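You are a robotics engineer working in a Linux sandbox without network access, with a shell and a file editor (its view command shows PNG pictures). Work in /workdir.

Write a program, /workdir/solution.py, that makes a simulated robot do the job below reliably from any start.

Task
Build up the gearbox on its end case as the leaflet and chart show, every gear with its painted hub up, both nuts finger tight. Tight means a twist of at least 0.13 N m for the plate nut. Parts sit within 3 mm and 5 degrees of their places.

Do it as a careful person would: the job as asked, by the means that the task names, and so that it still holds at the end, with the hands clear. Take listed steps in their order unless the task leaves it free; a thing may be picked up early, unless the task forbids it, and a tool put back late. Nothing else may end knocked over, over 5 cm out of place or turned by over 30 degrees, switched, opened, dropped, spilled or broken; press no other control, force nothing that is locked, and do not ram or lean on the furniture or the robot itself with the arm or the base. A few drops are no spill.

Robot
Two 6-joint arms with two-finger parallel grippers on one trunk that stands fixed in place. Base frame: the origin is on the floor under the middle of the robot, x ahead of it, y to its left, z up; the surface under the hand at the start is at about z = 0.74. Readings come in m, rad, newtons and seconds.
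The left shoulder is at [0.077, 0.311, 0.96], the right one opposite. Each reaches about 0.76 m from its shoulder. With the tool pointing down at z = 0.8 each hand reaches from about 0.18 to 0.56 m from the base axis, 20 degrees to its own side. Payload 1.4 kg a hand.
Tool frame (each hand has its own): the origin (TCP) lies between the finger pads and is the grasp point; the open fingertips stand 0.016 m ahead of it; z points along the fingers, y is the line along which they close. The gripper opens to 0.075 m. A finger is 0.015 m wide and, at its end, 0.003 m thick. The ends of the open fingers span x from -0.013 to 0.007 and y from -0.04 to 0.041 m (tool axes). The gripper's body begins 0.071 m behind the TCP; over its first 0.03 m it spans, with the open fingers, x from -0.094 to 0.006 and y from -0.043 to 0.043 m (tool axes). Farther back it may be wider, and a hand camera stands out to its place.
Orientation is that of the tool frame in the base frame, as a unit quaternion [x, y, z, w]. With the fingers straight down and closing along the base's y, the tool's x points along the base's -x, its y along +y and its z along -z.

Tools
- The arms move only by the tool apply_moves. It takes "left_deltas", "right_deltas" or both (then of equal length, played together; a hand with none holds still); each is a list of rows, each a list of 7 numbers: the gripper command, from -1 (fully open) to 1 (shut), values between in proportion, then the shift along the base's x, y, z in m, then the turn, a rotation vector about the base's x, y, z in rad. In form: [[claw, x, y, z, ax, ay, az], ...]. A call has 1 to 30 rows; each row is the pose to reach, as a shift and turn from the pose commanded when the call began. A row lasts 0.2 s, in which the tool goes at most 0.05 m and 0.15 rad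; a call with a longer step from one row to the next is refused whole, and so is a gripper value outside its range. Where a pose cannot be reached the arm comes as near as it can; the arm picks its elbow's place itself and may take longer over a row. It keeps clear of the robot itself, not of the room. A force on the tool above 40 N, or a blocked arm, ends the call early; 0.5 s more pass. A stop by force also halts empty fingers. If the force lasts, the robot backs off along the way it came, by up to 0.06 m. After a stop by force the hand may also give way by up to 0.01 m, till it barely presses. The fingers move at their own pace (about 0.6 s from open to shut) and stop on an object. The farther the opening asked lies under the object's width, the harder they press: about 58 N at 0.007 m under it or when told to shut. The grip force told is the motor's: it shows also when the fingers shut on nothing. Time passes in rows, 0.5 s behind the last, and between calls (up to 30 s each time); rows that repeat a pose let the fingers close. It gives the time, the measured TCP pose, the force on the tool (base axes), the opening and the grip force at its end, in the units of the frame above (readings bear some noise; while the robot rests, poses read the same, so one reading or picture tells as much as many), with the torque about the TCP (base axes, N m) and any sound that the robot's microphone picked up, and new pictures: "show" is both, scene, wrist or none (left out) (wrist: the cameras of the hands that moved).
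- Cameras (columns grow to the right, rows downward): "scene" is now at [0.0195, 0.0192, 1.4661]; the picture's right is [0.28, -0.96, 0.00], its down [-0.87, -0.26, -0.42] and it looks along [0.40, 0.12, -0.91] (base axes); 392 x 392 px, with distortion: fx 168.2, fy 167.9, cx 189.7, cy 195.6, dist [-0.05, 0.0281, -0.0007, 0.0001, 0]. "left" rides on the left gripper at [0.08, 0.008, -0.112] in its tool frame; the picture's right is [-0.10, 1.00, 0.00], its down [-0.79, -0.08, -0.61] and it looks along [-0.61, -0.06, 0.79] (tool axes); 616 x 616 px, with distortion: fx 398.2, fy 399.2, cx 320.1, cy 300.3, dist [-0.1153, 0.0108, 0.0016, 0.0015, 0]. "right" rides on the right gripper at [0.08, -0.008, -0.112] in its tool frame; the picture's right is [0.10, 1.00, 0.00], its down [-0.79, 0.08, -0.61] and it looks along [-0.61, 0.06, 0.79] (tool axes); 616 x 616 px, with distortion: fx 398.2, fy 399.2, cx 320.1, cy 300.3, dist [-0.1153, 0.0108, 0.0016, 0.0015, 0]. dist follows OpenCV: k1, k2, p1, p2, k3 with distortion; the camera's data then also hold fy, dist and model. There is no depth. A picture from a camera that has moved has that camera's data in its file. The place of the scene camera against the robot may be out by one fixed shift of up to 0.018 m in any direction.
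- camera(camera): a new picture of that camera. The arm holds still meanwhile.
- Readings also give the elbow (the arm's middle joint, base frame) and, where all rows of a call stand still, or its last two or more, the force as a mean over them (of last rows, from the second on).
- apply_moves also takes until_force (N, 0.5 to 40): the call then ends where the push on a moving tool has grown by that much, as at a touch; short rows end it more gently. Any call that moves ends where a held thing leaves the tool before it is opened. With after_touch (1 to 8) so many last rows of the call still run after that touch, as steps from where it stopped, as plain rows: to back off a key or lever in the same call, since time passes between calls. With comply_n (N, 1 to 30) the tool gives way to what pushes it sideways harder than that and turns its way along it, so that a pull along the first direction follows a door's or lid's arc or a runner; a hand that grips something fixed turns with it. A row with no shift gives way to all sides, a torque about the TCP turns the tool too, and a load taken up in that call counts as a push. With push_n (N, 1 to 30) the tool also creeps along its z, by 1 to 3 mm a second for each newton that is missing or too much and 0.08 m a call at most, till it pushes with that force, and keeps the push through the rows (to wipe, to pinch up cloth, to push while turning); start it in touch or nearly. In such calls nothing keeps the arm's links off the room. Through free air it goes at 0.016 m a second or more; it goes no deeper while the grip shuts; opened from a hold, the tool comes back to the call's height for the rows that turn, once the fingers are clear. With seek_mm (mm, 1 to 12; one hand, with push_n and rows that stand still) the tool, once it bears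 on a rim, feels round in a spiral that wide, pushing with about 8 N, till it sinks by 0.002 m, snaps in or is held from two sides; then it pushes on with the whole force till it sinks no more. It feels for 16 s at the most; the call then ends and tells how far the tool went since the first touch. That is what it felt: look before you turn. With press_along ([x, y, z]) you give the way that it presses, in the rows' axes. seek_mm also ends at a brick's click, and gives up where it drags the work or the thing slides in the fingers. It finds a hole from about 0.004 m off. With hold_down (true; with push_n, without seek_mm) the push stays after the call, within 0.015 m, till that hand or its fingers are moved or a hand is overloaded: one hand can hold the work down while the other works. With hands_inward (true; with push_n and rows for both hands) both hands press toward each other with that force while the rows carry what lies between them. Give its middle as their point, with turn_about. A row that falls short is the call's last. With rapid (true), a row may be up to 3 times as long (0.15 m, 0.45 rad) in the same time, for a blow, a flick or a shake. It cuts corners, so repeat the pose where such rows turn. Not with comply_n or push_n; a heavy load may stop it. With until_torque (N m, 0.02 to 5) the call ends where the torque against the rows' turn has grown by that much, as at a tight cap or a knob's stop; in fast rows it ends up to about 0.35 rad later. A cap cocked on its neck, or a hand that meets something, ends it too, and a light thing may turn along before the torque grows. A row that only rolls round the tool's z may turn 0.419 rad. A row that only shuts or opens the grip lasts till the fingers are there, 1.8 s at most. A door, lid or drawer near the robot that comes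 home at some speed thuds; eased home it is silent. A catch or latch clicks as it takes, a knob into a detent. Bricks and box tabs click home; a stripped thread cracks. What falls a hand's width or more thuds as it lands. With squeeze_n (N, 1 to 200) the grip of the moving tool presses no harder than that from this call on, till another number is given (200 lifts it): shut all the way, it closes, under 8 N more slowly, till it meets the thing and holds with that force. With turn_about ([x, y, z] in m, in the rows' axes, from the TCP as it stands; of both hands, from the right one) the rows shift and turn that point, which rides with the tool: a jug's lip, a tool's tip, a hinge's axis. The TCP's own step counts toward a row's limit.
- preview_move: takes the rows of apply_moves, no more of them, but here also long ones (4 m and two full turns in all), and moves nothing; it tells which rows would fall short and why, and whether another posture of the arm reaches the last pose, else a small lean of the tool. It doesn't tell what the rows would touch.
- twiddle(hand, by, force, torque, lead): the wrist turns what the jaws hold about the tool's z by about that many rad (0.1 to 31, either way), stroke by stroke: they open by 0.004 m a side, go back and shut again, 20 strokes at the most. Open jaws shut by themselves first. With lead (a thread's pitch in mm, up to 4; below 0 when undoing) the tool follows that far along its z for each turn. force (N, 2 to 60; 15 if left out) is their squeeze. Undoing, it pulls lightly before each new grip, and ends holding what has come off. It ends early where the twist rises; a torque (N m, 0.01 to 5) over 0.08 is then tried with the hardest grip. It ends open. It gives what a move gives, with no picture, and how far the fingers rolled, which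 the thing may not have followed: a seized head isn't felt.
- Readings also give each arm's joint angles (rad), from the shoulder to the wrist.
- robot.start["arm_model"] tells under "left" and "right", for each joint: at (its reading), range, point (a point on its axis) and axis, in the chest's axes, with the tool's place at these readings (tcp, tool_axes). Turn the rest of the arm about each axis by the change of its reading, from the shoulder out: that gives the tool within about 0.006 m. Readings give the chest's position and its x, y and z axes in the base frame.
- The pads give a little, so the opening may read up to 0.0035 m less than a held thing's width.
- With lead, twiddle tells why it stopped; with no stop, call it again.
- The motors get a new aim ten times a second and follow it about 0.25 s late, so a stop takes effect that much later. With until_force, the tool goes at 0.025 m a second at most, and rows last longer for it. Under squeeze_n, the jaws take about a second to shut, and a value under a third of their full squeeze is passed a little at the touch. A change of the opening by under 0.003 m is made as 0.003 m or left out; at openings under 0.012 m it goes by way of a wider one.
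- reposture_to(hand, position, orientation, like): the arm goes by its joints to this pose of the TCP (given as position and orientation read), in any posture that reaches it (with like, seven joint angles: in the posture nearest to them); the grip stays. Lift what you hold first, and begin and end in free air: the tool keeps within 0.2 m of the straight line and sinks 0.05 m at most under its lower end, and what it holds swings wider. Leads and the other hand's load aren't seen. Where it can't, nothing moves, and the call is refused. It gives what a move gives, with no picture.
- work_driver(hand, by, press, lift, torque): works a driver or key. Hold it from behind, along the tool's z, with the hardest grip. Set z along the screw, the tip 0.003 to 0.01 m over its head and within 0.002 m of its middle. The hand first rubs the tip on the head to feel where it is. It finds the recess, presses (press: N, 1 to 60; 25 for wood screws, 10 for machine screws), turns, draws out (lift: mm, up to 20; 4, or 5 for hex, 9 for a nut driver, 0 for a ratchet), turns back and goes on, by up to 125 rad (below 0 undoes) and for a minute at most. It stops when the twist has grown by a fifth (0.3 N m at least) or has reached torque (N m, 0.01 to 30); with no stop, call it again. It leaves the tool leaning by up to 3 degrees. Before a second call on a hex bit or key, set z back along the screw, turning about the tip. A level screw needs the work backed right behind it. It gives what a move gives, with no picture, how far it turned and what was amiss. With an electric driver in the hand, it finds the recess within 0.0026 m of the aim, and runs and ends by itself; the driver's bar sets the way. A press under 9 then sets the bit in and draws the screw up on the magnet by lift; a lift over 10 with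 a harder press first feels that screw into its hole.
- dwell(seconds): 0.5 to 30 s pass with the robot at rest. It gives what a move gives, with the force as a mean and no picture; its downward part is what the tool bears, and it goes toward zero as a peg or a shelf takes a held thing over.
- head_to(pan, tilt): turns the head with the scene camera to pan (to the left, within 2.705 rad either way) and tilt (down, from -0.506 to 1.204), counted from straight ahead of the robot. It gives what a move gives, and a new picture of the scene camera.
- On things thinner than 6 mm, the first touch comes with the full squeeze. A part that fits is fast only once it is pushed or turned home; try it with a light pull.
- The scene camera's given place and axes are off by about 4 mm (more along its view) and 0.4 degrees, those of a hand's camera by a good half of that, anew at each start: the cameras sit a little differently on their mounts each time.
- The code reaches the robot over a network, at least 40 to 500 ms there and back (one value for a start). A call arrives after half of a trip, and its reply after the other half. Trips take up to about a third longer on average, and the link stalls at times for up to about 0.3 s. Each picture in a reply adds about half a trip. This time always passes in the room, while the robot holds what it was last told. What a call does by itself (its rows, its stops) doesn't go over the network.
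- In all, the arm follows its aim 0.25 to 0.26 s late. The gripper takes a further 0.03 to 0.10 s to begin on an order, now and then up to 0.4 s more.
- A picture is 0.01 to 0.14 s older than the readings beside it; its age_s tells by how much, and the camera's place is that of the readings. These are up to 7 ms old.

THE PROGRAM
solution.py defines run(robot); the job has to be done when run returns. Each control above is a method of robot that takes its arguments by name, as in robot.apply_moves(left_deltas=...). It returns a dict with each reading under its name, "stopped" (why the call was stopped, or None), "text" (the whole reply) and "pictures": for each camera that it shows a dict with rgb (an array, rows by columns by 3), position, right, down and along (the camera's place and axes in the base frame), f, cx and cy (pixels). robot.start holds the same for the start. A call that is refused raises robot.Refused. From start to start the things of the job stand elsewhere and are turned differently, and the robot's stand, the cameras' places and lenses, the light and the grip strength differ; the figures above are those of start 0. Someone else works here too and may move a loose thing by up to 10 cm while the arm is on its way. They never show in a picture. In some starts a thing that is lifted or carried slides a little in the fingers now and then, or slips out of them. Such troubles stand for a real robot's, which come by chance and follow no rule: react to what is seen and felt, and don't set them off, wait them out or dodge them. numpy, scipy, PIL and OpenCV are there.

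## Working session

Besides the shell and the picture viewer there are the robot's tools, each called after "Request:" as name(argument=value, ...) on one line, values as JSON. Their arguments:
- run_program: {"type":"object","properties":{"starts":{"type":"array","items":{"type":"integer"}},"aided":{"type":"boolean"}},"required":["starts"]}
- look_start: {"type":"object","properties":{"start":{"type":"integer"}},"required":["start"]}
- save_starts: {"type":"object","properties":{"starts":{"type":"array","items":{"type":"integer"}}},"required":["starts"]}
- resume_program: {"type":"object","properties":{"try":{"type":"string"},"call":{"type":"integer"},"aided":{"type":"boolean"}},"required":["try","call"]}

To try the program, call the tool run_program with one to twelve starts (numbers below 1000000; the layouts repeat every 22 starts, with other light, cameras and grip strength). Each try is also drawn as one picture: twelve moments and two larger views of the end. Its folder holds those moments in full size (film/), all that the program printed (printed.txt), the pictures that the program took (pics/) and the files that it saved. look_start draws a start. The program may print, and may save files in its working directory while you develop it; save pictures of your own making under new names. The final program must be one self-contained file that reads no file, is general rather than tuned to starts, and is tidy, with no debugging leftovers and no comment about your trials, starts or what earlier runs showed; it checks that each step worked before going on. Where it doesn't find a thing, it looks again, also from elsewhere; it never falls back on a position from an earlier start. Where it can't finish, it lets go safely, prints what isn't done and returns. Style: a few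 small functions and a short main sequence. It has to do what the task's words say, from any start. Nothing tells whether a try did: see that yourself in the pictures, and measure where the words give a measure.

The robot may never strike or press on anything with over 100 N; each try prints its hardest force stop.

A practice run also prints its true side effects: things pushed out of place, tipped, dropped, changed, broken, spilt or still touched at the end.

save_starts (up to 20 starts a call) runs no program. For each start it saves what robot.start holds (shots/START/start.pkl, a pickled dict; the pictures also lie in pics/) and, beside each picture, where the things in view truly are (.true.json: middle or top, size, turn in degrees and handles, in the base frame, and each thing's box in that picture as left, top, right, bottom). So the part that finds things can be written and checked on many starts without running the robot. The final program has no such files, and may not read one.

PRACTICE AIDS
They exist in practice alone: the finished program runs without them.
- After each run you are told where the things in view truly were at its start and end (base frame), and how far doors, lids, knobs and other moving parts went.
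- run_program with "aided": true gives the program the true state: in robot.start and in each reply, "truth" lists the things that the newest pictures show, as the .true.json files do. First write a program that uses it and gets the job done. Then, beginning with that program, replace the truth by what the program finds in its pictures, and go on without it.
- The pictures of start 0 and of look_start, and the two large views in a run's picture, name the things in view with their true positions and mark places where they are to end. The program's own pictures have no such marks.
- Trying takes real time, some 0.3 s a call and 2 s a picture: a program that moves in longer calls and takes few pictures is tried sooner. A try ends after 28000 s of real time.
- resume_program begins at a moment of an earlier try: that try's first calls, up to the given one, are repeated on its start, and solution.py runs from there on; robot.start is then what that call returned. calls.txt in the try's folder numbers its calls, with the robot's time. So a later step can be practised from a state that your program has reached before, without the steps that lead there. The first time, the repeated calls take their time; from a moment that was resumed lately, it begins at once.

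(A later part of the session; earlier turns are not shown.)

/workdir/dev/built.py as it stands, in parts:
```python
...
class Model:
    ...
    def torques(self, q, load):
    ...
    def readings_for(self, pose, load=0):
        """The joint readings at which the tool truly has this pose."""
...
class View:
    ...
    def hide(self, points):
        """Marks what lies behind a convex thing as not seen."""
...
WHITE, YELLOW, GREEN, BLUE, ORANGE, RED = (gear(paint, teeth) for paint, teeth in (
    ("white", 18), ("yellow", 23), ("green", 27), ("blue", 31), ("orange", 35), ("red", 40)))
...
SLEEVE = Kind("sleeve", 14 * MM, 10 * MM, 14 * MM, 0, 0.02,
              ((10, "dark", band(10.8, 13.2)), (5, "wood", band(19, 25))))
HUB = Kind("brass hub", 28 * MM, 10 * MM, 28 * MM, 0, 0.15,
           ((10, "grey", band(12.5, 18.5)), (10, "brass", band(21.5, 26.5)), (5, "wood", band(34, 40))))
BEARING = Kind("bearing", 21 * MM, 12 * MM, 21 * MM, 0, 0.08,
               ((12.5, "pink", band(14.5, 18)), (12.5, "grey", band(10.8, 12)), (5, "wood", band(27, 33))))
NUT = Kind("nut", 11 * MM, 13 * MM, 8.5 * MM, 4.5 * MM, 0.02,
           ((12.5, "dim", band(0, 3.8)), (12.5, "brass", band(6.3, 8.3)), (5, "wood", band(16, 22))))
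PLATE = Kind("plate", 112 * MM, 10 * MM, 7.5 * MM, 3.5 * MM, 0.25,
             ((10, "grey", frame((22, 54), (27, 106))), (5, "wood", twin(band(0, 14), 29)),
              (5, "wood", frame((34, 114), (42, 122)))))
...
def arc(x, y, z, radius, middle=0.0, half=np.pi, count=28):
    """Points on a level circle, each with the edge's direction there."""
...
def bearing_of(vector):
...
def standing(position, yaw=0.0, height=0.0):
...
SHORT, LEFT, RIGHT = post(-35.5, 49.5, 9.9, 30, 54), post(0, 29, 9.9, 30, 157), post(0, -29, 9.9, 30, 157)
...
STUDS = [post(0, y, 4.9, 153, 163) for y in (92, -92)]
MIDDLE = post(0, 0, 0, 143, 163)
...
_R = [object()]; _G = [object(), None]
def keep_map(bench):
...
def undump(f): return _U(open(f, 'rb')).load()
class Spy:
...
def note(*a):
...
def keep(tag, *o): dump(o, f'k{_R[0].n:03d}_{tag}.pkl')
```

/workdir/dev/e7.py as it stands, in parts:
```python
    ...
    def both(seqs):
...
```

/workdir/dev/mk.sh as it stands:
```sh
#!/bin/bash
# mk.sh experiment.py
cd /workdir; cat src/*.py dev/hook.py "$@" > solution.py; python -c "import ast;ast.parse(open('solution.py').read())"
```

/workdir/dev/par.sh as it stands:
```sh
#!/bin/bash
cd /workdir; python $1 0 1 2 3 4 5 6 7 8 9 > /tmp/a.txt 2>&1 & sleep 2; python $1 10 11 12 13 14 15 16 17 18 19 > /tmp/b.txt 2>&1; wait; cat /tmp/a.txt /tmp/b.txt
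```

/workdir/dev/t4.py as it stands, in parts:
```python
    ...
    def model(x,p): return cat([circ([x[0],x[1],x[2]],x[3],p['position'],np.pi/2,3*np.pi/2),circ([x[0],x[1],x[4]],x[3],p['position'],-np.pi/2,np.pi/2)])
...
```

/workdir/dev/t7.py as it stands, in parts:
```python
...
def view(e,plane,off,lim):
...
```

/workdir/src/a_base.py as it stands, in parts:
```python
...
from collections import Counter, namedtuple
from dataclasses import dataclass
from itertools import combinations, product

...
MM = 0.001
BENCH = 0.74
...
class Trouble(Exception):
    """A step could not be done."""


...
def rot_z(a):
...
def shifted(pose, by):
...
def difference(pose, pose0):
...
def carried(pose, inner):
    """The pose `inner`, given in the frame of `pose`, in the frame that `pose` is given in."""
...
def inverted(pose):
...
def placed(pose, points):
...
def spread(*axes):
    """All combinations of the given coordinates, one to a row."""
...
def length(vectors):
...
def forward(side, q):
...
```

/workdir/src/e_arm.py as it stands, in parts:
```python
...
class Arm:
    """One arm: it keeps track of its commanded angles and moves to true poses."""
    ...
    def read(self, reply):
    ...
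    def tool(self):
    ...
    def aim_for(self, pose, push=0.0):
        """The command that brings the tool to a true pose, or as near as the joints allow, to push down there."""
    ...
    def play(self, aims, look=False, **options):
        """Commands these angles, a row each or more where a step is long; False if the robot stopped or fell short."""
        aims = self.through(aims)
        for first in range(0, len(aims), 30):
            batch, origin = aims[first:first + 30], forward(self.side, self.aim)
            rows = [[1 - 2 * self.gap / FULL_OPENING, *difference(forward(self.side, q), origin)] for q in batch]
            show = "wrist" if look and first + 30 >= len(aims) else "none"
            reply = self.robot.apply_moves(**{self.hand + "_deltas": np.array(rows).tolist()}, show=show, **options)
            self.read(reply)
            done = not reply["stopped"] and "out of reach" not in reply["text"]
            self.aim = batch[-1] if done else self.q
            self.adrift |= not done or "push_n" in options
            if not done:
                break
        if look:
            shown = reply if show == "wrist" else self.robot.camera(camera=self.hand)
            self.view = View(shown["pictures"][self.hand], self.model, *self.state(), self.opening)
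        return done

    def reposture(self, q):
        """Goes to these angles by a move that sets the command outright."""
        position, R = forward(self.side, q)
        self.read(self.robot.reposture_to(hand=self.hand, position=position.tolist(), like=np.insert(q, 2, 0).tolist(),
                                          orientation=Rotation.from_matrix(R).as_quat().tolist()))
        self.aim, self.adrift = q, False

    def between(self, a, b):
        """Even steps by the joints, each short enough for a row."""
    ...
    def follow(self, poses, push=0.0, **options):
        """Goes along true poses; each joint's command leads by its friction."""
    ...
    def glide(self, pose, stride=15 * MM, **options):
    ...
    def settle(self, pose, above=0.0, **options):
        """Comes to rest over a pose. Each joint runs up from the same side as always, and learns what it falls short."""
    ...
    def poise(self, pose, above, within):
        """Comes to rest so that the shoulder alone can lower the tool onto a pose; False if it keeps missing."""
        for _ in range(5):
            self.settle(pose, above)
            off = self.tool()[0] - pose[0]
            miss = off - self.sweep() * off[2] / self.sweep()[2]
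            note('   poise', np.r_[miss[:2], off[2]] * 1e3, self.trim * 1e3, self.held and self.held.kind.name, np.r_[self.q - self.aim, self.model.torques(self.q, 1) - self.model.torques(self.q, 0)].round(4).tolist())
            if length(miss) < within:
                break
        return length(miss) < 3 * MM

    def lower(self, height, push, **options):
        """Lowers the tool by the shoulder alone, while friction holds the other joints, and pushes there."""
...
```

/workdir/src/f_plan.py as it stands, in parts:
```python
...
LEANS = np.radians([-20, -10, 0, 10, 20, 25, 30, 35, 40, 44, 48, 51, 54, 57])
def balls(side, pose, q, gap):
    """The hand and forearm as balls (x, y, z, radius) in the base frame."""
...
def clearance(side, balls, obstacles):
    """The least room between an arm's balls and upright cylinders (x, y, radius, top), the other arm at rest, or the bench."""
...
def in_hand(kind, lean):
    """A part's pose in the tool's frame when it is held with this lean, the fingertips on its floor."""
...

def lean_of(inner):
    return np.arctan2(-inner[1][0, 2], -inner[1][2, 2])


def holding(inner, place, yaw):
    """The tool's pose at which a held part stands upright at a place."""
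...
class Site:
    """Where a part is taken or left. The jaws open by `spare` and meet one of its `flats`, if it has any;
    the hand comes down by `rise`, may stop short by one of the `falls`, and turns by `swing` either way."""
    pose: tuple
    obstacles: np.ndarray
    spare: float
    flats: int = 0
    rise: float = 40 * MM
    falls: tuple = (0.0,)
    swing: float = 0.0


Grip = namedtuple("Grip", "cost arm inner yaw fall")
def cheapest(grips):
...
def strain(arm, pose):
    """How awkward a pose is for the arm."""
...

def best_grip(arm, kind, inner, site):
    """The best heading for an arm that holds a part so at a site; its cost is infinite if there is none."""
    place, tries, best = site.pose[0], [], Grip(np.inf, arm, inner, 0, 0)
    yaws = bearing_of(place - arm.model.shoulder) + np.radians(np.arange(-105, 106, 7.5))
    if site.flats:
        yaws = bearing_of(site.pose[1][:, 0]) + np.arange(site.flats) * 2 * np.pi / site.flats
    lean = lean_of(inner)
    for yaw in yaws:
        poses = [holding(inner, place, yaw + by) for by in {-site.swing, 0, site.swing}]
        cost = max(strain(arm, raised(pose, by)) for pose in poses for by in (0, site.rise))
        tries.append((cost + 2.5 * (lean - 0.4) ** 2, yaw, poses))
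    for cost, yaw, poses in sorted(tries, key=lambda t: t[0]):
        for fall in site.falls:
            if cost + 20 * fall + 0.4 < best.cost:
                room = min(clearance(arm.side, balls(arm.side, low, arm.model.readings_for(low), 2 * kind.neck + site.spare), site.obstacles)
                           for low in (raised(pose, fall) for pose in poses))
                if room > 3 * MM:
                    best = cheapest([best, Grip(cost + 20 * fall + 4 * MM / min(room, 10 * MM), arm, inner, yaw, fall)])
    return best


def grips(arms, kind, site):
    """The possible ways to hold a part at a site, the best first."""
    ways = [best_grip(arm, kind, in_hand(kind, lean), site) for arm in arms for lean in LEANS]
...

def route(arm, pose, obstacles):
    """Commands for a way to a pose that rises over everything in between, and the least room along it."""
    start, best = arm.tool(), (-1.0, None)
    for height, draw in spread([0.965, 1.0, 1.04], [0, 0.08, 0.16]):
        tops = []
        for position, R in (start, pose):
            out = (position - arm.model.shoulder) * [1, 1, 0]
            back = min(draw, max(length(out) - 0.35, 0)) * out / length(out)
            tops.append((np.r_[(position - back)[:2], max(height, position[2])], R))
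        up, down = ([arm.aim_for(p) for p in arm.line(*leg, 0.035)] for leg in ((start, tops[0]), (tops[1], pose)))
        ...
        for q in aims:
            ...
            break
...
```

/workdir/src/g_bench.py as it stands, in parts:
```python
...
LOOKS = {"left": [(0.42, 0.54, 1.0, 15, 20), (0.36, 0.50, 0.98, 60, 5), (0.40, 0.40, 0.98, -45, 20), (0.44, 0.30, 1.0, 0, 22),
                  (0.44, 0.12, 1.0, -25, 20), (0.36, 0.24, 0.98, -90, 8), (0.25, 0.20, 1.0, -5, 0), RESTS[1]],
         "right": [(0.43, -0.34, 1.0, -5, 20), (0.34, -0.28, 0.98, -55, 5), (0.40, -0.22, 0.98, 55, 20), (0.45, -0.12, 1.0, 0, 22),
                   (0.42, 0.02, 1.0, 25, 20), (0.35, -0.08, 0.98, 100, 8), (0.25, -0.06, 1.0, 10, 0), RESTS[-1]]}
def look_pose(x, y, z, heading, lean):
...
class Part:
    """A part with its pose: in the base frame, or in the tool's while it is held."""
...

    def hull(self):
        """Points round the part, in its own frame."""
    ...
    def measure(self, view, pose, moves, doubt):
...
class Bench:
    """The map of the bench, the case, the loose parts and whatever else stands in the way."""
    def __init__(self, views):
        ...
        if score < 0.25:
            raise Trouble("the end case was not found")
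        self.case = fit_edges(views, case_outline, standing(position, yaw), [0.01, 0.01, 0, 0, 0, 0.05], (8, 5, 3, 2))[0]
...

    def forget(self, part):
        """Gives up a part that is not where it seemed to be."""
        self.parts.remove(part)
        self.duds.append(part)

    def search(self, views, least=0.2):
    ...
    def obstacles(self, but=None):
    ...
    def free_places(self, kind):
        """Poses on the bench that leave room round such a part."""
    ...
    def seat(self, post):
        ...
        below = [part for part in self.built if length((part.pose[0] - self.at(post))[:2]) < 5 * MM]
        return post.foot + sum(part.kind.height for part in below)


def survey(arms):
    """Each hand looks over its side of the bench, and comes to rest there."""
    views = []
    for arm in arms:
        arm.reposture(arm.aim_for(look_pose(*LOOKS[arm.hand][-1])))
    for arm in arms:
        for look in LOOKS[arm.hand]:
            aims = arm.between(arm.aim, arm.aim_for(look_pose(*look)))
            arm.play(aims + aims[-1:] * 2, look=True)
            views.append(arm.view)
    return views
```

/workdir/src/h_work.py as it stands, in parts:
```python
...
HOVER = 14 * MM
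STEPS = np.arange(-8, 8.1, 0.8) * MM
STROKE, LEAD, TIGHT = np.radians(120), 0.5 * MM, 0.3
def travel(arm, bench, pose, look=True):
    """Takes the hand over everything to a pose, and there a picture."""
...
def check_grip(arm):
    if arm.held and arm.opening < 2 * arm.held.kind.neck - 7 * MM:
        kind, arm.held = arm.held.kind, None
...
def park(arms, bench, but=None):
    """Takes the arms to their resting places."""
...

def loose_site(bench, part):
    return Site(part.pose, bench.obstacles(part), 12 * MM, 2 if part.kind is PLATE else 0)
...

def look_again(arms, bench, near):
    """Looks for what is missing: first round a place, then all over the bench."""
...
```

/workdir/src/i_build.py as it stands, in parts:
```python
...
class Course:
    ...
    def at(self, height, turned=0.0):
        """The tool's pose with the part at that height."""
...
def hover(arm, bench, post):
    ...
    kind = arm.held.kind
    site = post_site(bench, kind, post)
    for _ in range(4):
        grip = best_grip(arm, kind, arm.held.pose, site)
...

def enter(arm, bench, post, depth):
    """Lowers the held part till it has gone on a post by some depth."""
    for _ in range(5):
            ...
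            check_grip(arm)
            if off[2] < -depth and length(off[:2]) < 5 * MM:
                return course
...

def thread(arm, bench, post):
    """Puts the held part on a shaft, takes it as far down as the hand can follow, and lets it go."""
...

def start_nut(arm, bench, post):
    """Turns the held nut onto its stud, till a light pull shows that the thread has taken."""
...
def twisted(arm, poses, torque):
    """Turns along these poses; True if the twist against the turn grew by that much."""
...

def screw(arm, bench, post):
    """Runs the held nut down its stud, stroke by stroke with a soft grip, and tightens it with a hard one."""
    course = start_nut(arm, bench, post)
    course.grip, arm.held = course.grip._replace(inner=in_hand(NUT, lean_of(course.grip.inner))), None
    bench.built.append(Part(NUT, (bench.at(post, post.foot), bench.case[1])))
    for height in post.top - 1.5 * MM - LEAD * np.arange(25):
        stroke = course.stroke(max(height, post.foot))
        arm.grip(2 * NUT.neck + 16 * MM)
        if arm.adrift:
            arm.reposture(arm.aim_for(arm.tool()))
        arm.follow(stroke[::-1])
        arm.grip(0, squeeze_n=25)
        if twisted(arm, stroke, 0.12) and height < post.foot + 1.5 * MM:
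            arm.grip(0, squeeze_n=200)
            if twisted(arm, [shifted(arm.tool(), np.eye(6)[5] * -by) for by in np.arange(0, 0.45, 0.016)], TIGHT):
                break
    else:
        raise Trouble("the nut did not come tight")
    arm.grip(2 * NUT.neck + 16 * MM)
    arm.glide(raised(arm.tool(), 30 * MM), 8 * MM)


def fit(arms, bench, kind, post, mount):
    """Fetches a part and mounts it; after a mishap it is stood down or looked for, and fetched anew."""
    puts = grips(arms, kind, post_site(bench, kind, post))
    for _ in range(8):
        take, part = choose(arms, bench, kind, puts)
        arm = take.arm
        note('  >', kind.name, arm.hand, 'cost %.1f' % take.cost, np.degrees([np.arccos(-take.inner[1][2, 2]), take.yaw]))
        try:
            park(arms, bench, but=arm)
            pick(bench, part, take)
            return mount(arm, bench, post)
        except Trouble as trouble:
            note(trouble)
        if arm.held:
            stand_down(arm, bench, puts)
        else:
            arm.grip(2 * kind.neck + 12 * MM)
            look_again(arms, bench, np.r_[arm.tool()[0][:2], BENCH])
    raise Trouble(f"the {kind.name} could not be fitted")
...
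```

```bash
cd /workdir && cp -r src /tmp/src_before && python - <<'EOF'
import re
def sub(f, a, b, n=1):
    s = open(f).read(); assert s.count(a) >= 1, (f, a); open(f, 'w').write(s.replace(a, b) if n == 0 else s.replace(a, b, n))

f='src/a_base.py'
sub(f,'from dataclasses import dataclass\nfrom itertools import combinations, product','from dataclasses import dataclass, replace\nfrom itertools import combinations, islice, product')
sub(f,'''    """A step could not be done."""
''','''    """A step went wrong, and may be tried anew."""


class Stuck(Exception):
    """The job cannot go on."""
''')

f='src/e_arm.py'
sub(f,'''            reply = self.robot.apply_moves(**{self.hand + "_deltas": np.array(rows).tolist()}, show=show, **options)
''','''            try:
                reply = self.robot.apply_moves(**{self.hand + "_deltas": np.array(rows).tolist()}, show=show, **options)
            except self.robot.Refused as why:
                self.adrift = True
                raise Trouble(f"a move was refused: {why}")
''')
sub(f,'''            self.adrift |= not done or "push_n" in options
''','''            self.adrift |= not done
''')
sub(f,'''        """Goes to these angles by a move that sets the command outright."""
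        position, R = forward(self.side, q)
        self.read(self.robot.reposture_to(hand=self.hand, position=position.tolist(), like=np.insert(q, 2, 0).tolist(),
                                          orientation=Rotation.from_matrix(R).as_quat().tolist()))
        self.aim, self.adrift = q, False
''','''        """Goes to these angles by a move that sets the command outright, if the robot finds a way."""
        position, R = forward(self.side, q)
        with suppress(self.robot.Refused):
            self.read(self.robot.reposture_to(hand=self.hand, position=position.tolist(), like=np.insert(q, 2, 0).tolist(),
                                              orientation=Rotation.from_matrix(R).as_quat().tolist()))
            self.aim, self.adrift = q, False
''')
sub(f,''', self.held and self.held.kind.name, np.r_[self.q - self.aim, self.model.torques(self.q, 1) - self.model.torques(self.q, 0)].round(4).tolist())''',')')
sub('src/a_base.py','from dataclasses','from contextlib import suppress\nfrom dataclasses')

f='src/f_plan.py'
sub(f,'''def lean_of(inner):''','''def makeshift(kind, lean):
    """A hold that only serves to take a part from an awkward place: across the plate, or short of a far part's middle."""
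    change = (np.zeros(3), rot_z(np.pi / 2)) if kind is PLATE else (np.array([3 * MM * (lean > 0.6), 0, 0]), np.eye(3))
    return carried(in_hand(kind, lean), change)


def thickness(kind, inner):
    """How thick a part is between the jaws."""
    return 56 * MM if kind is PLATE and abs(inner[1][1, 0]) > 0.7 else 2 * kind.neck


def lean_of(inner):''')
sub(f,'''    """Where a part is taken or left. The jaws open by `spare` and meet one of its `flats`, if it has any;
    the hand comes down by `rise`, may stop short by one of the `falls`, and turns by `swing` either way."""
    pose: tuple
    obstacles: np.ndarray
    spare: float
    flats: int = 0
    rise: float = 40 * MM
    falls: tuple = (0.0,)
    swing: float = 0.0
''','''    """Where a part is taken or left, at one of the `yaws` if any are given. The jaws open by `spare`; the hand comes
    down by `rise`, may stop short by one of the `falls`, turns by `swing` either way, and needs `room` all round."""
    place: np.ndarray
    obstacles: np.ndarray
    spare: float
    yaws: tuple = ()
    rise: float = 40 * MM
    falls: tuple = (0.0,)
    swing: float = 0.0
    room: float = 3 * MM
''')
s=open(f).read()
a=s.index('def best_grip'); b=s.index('def route')
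s=s[:a]+'''def best_grip(arm, kind, inner, site):
    """The best heading for an arm that holds a part so at a site; its cost is infinite if there is none."""
    tries, best, gap = [], Grip(np.inf, arm, inner, 0, 0), thickness(kind, inner) + site.spare
    for yaw in site.yaws or bearing_of(site.place - arm.model.shoulder) + np.radians(np.arange(-105, 106, 7.5)):
        poses = [holding(inner, site.place, yaw + by) for by in {-site.swing, 0, site.swing}]
        cost = max(strain(arm, raised(pose, by)) for pose in poses for by in (0, site.rise))
        tries.append((cost + 2.5 * (lean_of(inner) - 0.4) ** 2, yaw, poses))
    for (cost, yaw, poses), fall in product(sorted(tries, key=lambda t: t[0]), site.falls):
        if cost + 20 * fall < best.cost:
            room = min(clearance(arm.side, balls(arm.side, low, arm.model.readings_for(low), gap), site.obstacles)
                       for low in (raised(pose, fall) for pose in poses))
            if room > site.room:
                best = cheapest([best, Grip(cost + 20 * fall + max(0, 1 - room / 0.01) ** 2 * 2, arm, inner, yaw, fall)])
    return best


def grips(arms, kind, site, hold=in_hand, leans=LEANS):
    """The possible ways to hold a part at a site, the best first."""
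    ways = [best_grip(arm, kind, hold(kind, lean), site) for arm in arms for lean in leans]
    return sorted((grip for grip in ways if grip.cost < np.inf), key=lambda grip: grip.cost)


'''+s[b:]
open(f,'w').write(s)

f='src/g_bench.py'
sub(f,'''    def hull(self):''','''    def squared(self, yaw):
        """The nearest heading at which the jaws meet its flats, if it has any."""
        step = {PLATE: np.pi, NUT: np.pi / 3}.get(self.kind)
        return yaw + (bearing_of(self.pose[1][:, 0]) - yaw + step / 2) % step - step / 2 if step else yaw

    def hull(self):''')
sub(f,'''            raise Trouble("the end case was not found")''','''            raise Trouble("the end case is not in sight")''')
s=open(f).read()
a=s.index('def survey')
s=s[:a]+'''def survey(arms):
    """Each hand looks over its side of the bench and comes to rest; if the case does not show, again from elsewhere."""
    for arm in arms:
        arm.reposture(arm.aim_for(look_pose(*LOOKS[arm.hand][-1])))
    for higher in (0, 0.03, -0.02):
        with suppress(Trouble):
            views = []
            for arm in arms:
                for look in LOOKS[arm.hand]:
                    aims = arm.between(arm.aim, arm.aim_for(raised(look_pose(*look), higher)))
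                    arm.play(aims + aims[-1:] * 2, look=True)
                    views.append(arm.view)
            return Bench(views)
    raise Stuck("the end case was not found")
'''
open(f,'w').write(s)

f='src/h_work.py'
sub(f,'''arm.opening < 2 * arm.held.kind.neck - 7 * MM''','''arm.opening < thickness(arm.held.kind, arm.held.pose) - 7 * MM''')
s=open(f).read()
a=s.index('def loose_site'); b=s.index('def look_again')
s=s[:a]+'''def lengthwise(pose):
    return tuple(bearing_of(pose[1][:, 0]) + np.array([0, np.pi]))


def loose_site(bench, part, room=3 * MM):
    return Site(part.pose[0], bench.obstacles(part), 12 * MM, lengthwise(part.pose) if part.kind is PLATE else (), room=room)


def post_site(bench, kind, post):
    seat = bench.seat(post)
    site = Site(bench.at(post, seat), bench.obstacles(), 10 * MM, rise=post.top + HOVER - seat)
    if kind is PLATE:
        return replace(site, spare=6 * MM, yaws=lengthwise(bench.case), falls=(10 * MM,))
    if kind is NUT:
        return replace(site, spare=16 * MM, swing=STROKE / 2)
    return replace(site, falls=tuple(np.arange(4 * MM, np.clip(post.top - seat - 10 * MM, 5 * MM, 55 * MM), 8 * MM)))


def through_grips(bench, part, puts):
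    """Grips on a loose part whose hold also serves for one of the grips `puts`, each with the cost of both."""
    site = loose_site(bench, part)
    takes = [(best_grip(put.arm, part.kind, put.inner, site), put) for put in puts]
    return [take._replace(cost=take.cost + put.cost) for take, put in takes if take.cost < np.inf]


def choices(arms, bench, kind, puts):
    """Ways to take a part of a kind, the handiest first: the grip, the part, and whether the hold serves to mount it."""
    tiers = ((lambda part: through_grips(bench, part, puts), True),
             (lambda part: grips(arms, kind, loose_site(bench, part)), False),
             (lambda part: grips(arms, kind, loose_site(bench, part, -2 * MM), makeshift, np.radians(np.arange(-20, 58, 1.5))), False))
    for takes, direct in tiers:
        ways = [(take, part, direct) for part in bench.parts if part.kind is kind for take in takes(part)]
        yield from sorted(ways, key=lambda way: way[0].cost)


def inspect(arm, bench, part, grip):
    """Measures a loose part from close by; gives the grip that fits it as it lies."""
    turns = {NUT: np.radians(np.arange(-30, 30, 6)), PLATE: np.radians(np.arange(-3, 3.1, 1))}.get(part.kind, [0])
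    travel(arm, bench, raised(holding(grip.inner, part.pose[0], grip.yaw), 40 * MM))
    keep('see', arm.view, part)
    pose, share = part.measure(arm.view, part.pose, spread(STEPS, STEPS, [0], [0], [0], turns),
                               [2 * MM, 2 * MM, 0.4 * MM, 0, 0, 0.05])
    note('   see %.2f' % share, difference(pose, part.pose) * 1e3)
    if share < 0.4:
        bench.forget(part)
        raise Trouble(f"the {part.kind.name} is not where it was")
    part.pose = pose
    square = replace(loose_site(bench, part, 0), yaws=(part.squared(grip.yaw),))
    fits = part.kind is not NUT or best_grip(arm, NUT, grip.inner, square).cost < np.inf
    return grip._replace(yaw=square.yaws[0]) if fits else grip


def pick(bench, part, grip):
    """Takes a loose part, after a close look at it."""
    arm, kind, width = grip.arm, part.kind, thickness(part.kind, grip.inner)
    arm.gap = width + 12 * MM
    grip = inspect(arm, bench, part, grip)
    low = holding(grip.inner, part.pose[0], grip.yaw)
    for _ in range(4):
        arm.glide(raised(low, 17 * MM), 10 * MM)
        arm.poise(low, 12 * MM, 2 * MM)
        arm.lower(low[0][2], 0.4 if kind in (NUT, PLATE) else 1)
        note('   landed', difference(arm.tool(), low) * 1e3)
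        if abs(arm.tool()[0][2] - low[0][2] - 0.3 * MM) < 2.5 * MM:
            break
    arm.grip(0, squeeze_n=200)
    bench.parts.remove(part)
    off = difference(arm.tool(), low)
    note('   down', off * 1e3, 'width %.1f' % (arm.opening * 1e3), arm.reply[arm.hand + '_force'])
    if abs(arm.opening - width + 1.0 * MM) > 3 * MM or off[2] > 4 * MM:
        arm.grip(width + 12 * MM)
        raise Trouble(f"the {kind.name} was not gripped well")
    position, R = carried(inverted(arm.tool()), (part.pose[0], rot_z(part.squared(grip.yaw))))
    arm.held = Part(kind, (position * [1, 0, 1], R))


def stand_down(arm, bench, puts=()):
    """Stands the held part on a free place from which one of the grips `puts` can fetch it."""
    kind, inner, ways = arm.held.kind, arm.held.pose, []
    handy = [0.38, 0.15 * (puts[0].arm if puts else arm).side, BENCH]
    for pose in sorted(bench.free_places(kind), key=lambda pose: length(pose[0] - handy)):
        leave = best_grip(arm, kind, inner, loose_site(bench, Part(kind, pose)))
        if leave.cost < np.inf:
            fetch = min((take.cost for take in through_grips(bench, Part(kind, pose), puts[:4])), default=99)
            ways.append((leave.cost + fetch, leave, pose))
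            if sum(way[0] < 99 for way in ways) == 8 or len(ways) == 40:
                break
    if not ways:
        raise Trouble(f"there is no place for the {kind.name}")
    _, leave, pose = min(ways, key=lambda way: way[0])
    low = holding(inner, pose[0], leave.yaw)
    note('   stand', pose[0] * 1e3, np.degrees(leave.yaw))
    travel(arm, bench, raised(low, 25 * MM), look=False)
    arm.settle(low, 12 * MM)
    arm.lower(low[0][2], 1)
    position, R = carried(arm.tool(), inner)
    bench.parts.append(Part(kind, standing(position, bearing_of(R[:, 0]))))
    arm.held = None
    arm.grip(thickness(kind, inner) + 12 * MM)
    arm.glide(raised(low, 30 * MM))


'''+s[b:]
open(f,'w').write(s)

f='src/i_build.py'
sub(f,'''    site = post_site(bench, kind, post)
    for _ in range(4):''','''    site = replace(post_site(bench, kind, post), room=1 * MM)
    for _ in range(4):''')
sub(f,'''def enter(arm, bench, post, depth):
    """Lowers the held part till it has gone on a post by some depth."""''','''def enter(arm, bench, post):
    """Lowers the held part till it has gone on a post."""''')
sub(f,'off[2] < -depth','off[2] < -3.5 * MM')
s=open(f).read()
a=s.index('def thread'); b=s.index('def start_nut')
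s=s[:a]+'''def sticking(view, course, kind, seat):
    """How far over its seat a part on a post is seen to stick."""
    x, y, radius, _, top = course.post
    part = Part(kind, carried(course.case, ([x, y, seat], np.eye(3))))
    keep('after', view, [part], course.case)
    view.hide(placed(course.case, np.vstack([arc(x, y, z, radius)[:, :3] for z in (seat + kind.height, top + 0.01)])))
    lifts = spread([0], [0], np.arange(-10, 60, 0.5) * MM, np.linspace(-0.06, 0.06, 7) if kind is PLATE else [0], [0], [0])
    pose, share = part.measure(view, part.pose, lifts, [1 * MM] * 3 + [0] * 3)
    note('   seat %.2f' % share, difference(pose, part.pose) * 1e3)
    return pose[0][2] - part.pose[0][2] if share > 0.6 else 0.0


def thread(arm, bench, post):
    """Puts the held part on its shaft or studs, takes it as far down as the hand can follow, and lets it slide home."""
    kind, seat = arm.held.kind, bench.seat(post)
    course, spare = enter(arm, bench, post), post_site(bench, kind, post).spare
    fall, stride, push = (5 * MM, 3 * MM, 2) if kind is PLATE else (course.grip.fall, 6 * MM, 0.5)
    for harder in (0, 2, 5):
        arm.glide(course.at(seat + fall), stride, push=push + harder)
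        note('   low', difference(arm.tool(), course.at(seat + fall)) * 1e3, arm.reply[arm.hand + '_force'])
        if push + harder > 1:
            arm.glide(arm.tool())
        arm.held = None
        arm.grip(2 * kind.neck + spare, look=True)
        high = sticking(arm.view, course, kind, seat)
        if high < 4 * MM:
            bench.add(kind, post)
            return arm.glide(course.at(post.top + HOVER), 3 * stride)
        arm.glide(course.at(seat + max(high, fall) + 3 * MM), stride)
        arm.grip(0)
    raise Stuck(f"the {kind.name} does not go down to its seat")


'''+s[b:]
a=s.index('def screw')
s=s[:a]+'''def screw(arm, bench, post):
    """Runs the held nut down its stud, stroke by stroke with a soft grip, and tightens it with a hard one."""
    course, height = start_nut(arm, bench, post), post.top - 1.5 * MM
    course.grip, arm.held = course.grip._replace(inner=in_hand(NUT, lean_of(course.grip.inner))), None
    for _ in range(45):
        stroke = course.stroke(max(height, post.foot))
        arm.grip(2 * NUT.neck + 16 * MM)
        if arm.adrift:
            arm.reposture(arm.aim_for(arm.tool()))
        arm.follow(stroke[::-1])
        arm.grip(0, squeeze_n=25)
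        note('   stroke %.1f' % (height * 1e3), 'width %.1f' % (arm.opening * 1e3), difference(arm.tool(), stroke[0]) * 1e3)
        if arm.opening < 2 * NUT.neck - 4 * MM:
            arm.grip(2 * NUT.neck + 16 * MM)
            raise Trouble("the nut came off its stud")
        if arm.opening > 2 * NUT.neck + 3 * MM:
            height = max(height, post.foot) + 2 * LEAD
            continue
        if twisted(arm, stroke, 0.12) and height < post.foot + 1.5 * MM:
            arm.grip(0, squeeze_n=200)
            if twisted(arm, [shifted(arm.tool(), np.eye(6)[5] * -by) for by in np.arange(0, 0.45, 0.016)], TIGHT):
                note('   tight', arm.reply[arm.hand + '_ft_torque'])
                bench.add(NUT, post)
                arm.grip(2 * NUT.neck + 16 * MM)
                return arm.glide(raised(arm.tool(), 30 * MM), 8 * MM)
        height -= LEAD
    raise Stuck("the nut does not come tight")


def fit(arms, bench, kind, post):
    """Fetches a part and mounts it. After a mishap it is stood down or looked for, and taken in another way."""
    puts, arm, mishaps = grips(arms, kind, post_site(bench, kind, post)), arms[0], 0
    for _ in range(14 if puts else 0):
        try:
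            if arm.held:
                stand_down(arm, bench, puts)
            look_again(arms, bench, np.r_[arm.tool()[0][:2], BENCH])
            ways = list(islice(choices(arms, bench, kind, puts), 1 + mishaps // 2 * 2))
            if not ways:
                bench.forget(*[part for part in bench.parts if part.kind is kind])
                continue
            (take, part, direct), arm = ways[-1], ways[-1][0].arm
            note('  >', kind.name, arm.hand, direct, 'cost %.1f' % take.cost, np.degrees([lean_of(take.inner), take.yaw]), part.pose[0][:2] * 1e3)
            park(arms, bench, but=arm)
            pick(bench, part, take)
            if direct:
                return (screw if kind is NUT else thread)(arm, bench, post)
        except Trouble as trouble:
            note(f"Trying again: {trouble}")
            mishaps += 1
    raise Stuck(f"the {kind.name} cannot be brought to its place")


def withdraw(arms, bench):
    """Stands down what is held, lets go and takes the hands clear."""
    for arm, _ in product(arms, range(3)):
        with suppress(Trouble):
            if arm.held:
                stand_down(arm, bench)
            if arm.gap == 0:
                arm.grip(arm.opening + 10 * MM)
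            park([arm], bench)


# ---------------------------------------------------------------- the job

ORDER = [(YELLOW, SHORT), (RED, RIGHT), (WHITE, LEFT), (HUB, RIGHT), (SLEEVE, LEFT), (ORANGE, RIGHT), (YELLOW, LEFT),
         (SLEEVE, RIGHT), (SLEEVE, LEFT), (BLUE, RIGHT), (GREEN, LEFT), (HUB, RIGHT), (SLEEVE, LEFT), (GREEN, RIGHT),
         (BLUE, LEFT), (BEARING, RIGHT), (BEARING, LEFT), (PLATE, MIDDLE), (NUT, STUDS[0]), (NUT, STUDS[1])]


def run(robot):
    arms, bench = [Arm(robot, hand) for hand in LOOKS], None
    try:
        bench = survey(arms)
        for kind, post in ORDER:
            fit(arms, bench, kind, post)
        print("The gearbox is built and both nuts are tight.")
    except Stuck as why:
        print(f"Stopped: {why}. Not fitted:", ", ".join(kind.name for kind, _ in ORDER[len(bench.built) if bench else 0:]))
    if bench:
        withdraw(arms, bench)
'''
open(f,'w').write(s)

f='src/g_bench.py'
sub(f,'''    def forget(self, part):
        """Gives up a part that is not where it seemed to be."""
        self.parts.remove(part)
        self.duds.append(part)
''','''    def forget(self, *parts):
        """Gives up parts that are not where they seemed to be."""
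        self.parts = [part for part in self.parts if part not in parts]
        self.duds += parts
''')
sub(f,'''        return post.foot + sum(part.kind.height for part in below)
''','''        return post.foot + sum(part.kind.height for part in below)

    def add(self, kind, post):
        self.built.append(Part(kind, (self.at(post, self.seat(post)), self.case[1])))
''')
EOF
cat > dev/e6.py <<'EOF'
def run(robot):
    robot=_R[0]=Spy(robot)
    if 'STATE' in globals():
        arms,bench=undump(STATE); bench.__dict__.setdefault('duds',[])
    else:
        arms=[Arm(robot,h) for h in LOOKS]
        bench=survey(arms); keep_map(bench)
    try:
        for kind,post in ORDER[len(bench.built):globals().get('UPTO',20)]:
            keep('state',arms,bench)
            fit(arms,bench,kind,post)
    except Stuck as e: note('STUCK',e)
    except Exception: note(traceback.format_exc())
    keep('state',arms,bench)
    withdraw(arms,bench)
    print('built',len(bench.built),'t',_R[0].t)
EOF
cat > dev/t23.py <<'EOF'
import sys; sys.path.insert(0,'/workdir/dev')
from lib import *
for r in sys.argv[1:]:
    arms,bench=undump(f'/workdir/dev/st/{r}.pkl'); bench.built=[]
    t=time.time(); out=[]
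    for kind,post in ORDER:
        puts=grips(arms,kind,post_site(bench,kind,post))
        way=next(choices(arms,bench,kind,puts),None)
        if way and puts:
            take,part,direct=way
            put=best_grip(take.arm,kind,take.inner,post_site(bench,kind,post)) if direct else puts[0]
            l=np.degrees(lean_of(take.inner))
            if take.cost>3.5 or kind is NUT or not direct or len(puts)<3: out.append('%s %s%.0f%s c%.1f put %s%.0f %.1f n%d'%(kind.name[:6],take.arm.hand[0],l,'' if direct else ' RELAY',take.cost,put.arm.hand[0],np.degrees(lean_of(put.inner)),put.cost,len(puts)))
        else:
            out.append('!!! %s %d'%(kind.name,len(puts))); part=[p for p in bench.parts if p.kind is kind][0]
        bench.parts.remove(part); bench.add(kind,post)
    print(r[-7:],'%.0fs'%(time.time()-t),' | '.join(out),flush=True)
EOF
python -c "
import sys; sys.path.insert(0,'dev'); import lib" && time dev/par.sh dev/t23.py
```

```text
0 39s nut l20 c1.0 put l20 1.0 n12 | nut r44 c2.3 put r44 1.9 n18
1 35s nut l30 c1.3 put l30 1.2 n11 | nut r44 c2.3 put r44 1.8 n13
2 31s nut r30 RELAY c0.1 put l20 1.0 n11 | nut r51 c3.0 put r51 2.2 n13
3 28s plate r37 RELAY c0.4 put l25 1.0 n15 | nut l25 c1.2 put l25 1.1 n11 | nut r44 c2.3 put r44 2.0 n13
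4 31s plate r20 RELAY c0.3 put l20 0.9 n12 | nut l20 c1.0 put l20 1.0 n12 | nut l44 c2.4 put l44 1.8 n15
5 29s plate r20 RELAY c0.3 put l25 0.9 n11 | nut l35 c1.7 put l35 1.3 n11 | nut l48 c2.6 put l48 2.0 n12
6 37s nut l20 c1.1 put l20 1.0 n12 | nut l25 c1.2 put l25 1.1 n18
7 28s brass  l48 RELAY c1.5 put l25 0.2 n20 | plate r48 RELAY c1.6 put l25 0.9 n11 | nut l54 c4.2 put l54 2.5 n11 | nut r54 c4.2 put r54 2.8 n11
8 30s nut r20 RELAY c0.1 put l20 1.1 n10 | nut r51 c3.3 put r51 2.2 n11
9 30s plate r48 RELAY c1.3 put l25 1.0 n16 | nut r25 RELAY c0.0 put l20 1.0 n11 | nut r35 c2.0 put r35 1.8 n14
10 39s nut l30 c1.3 put l30 1.2 n12 | nut r40 c2.2 put r40 1.7 n19
11 32s nut r20 RELAY c0.1 put l25 1.1 n10 | nut r35 c1.7 put r35 1.5 n10
12 29s nut l25 c1.2 put l25 1.0 n12 | nut r54 c4.4 put r54 2.9 n11
13 28s red ge l55 RELAY c1.3 put l35 1.2 n15 | sleeve r25 RELAY c0.1 put l25 0.3 n16 | plate r30 RELAY c0.5 put l25 0.9 n11 | nut l54 c4.1 put l54 2.5 n11 | nut r20 RELAY c0.1 put l25 1.1 n10
14 28s nut r20 RELAY c0.1 put l20 1.0 n11 | nut r55 RELAY c3.8 put l30 1.4 n12
15 39s sleeve l-10 c3.5 put l-10 1.4 n19 | nut l40 c2.0 put l40 1.6 n13 | nut r40 c1.9 put r40 1.6 n19
16 38s sleeve l-20 c4.5 put l-20 2.4 n19 | nut l51 c4.3 put l51 2.3 n13 | nut r40 c2.0 put r40 1.7 n18
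17 31s plate r25 RELAY c0.3 put l25 0.9 n12 | nut l40 c1.9 put l40 1.5 n12 | nut r51 c3.6 put r51 2.8 n14
18 29s sleeve l46 RELAY c3.5 put l25 0.3 n18 | plate r20 RELAY c0.3 put l25 1.0 n12 | nut l25 c1.2 put l25 1.1 n11 | nut r51 c3.3 put r51 2.4 n11
19 36s nut l30 c1.3 put l30 1.2 n12 | nut r40 c1.9 put r40 1.7 n16
real	5m31.940s
user	10m29.267s
sys	0m17.032s
```

```bash
cd /workdir && dev/mk.sh dev/e6.py && wc -l solution.py
```

```text
1673 solution.py
```

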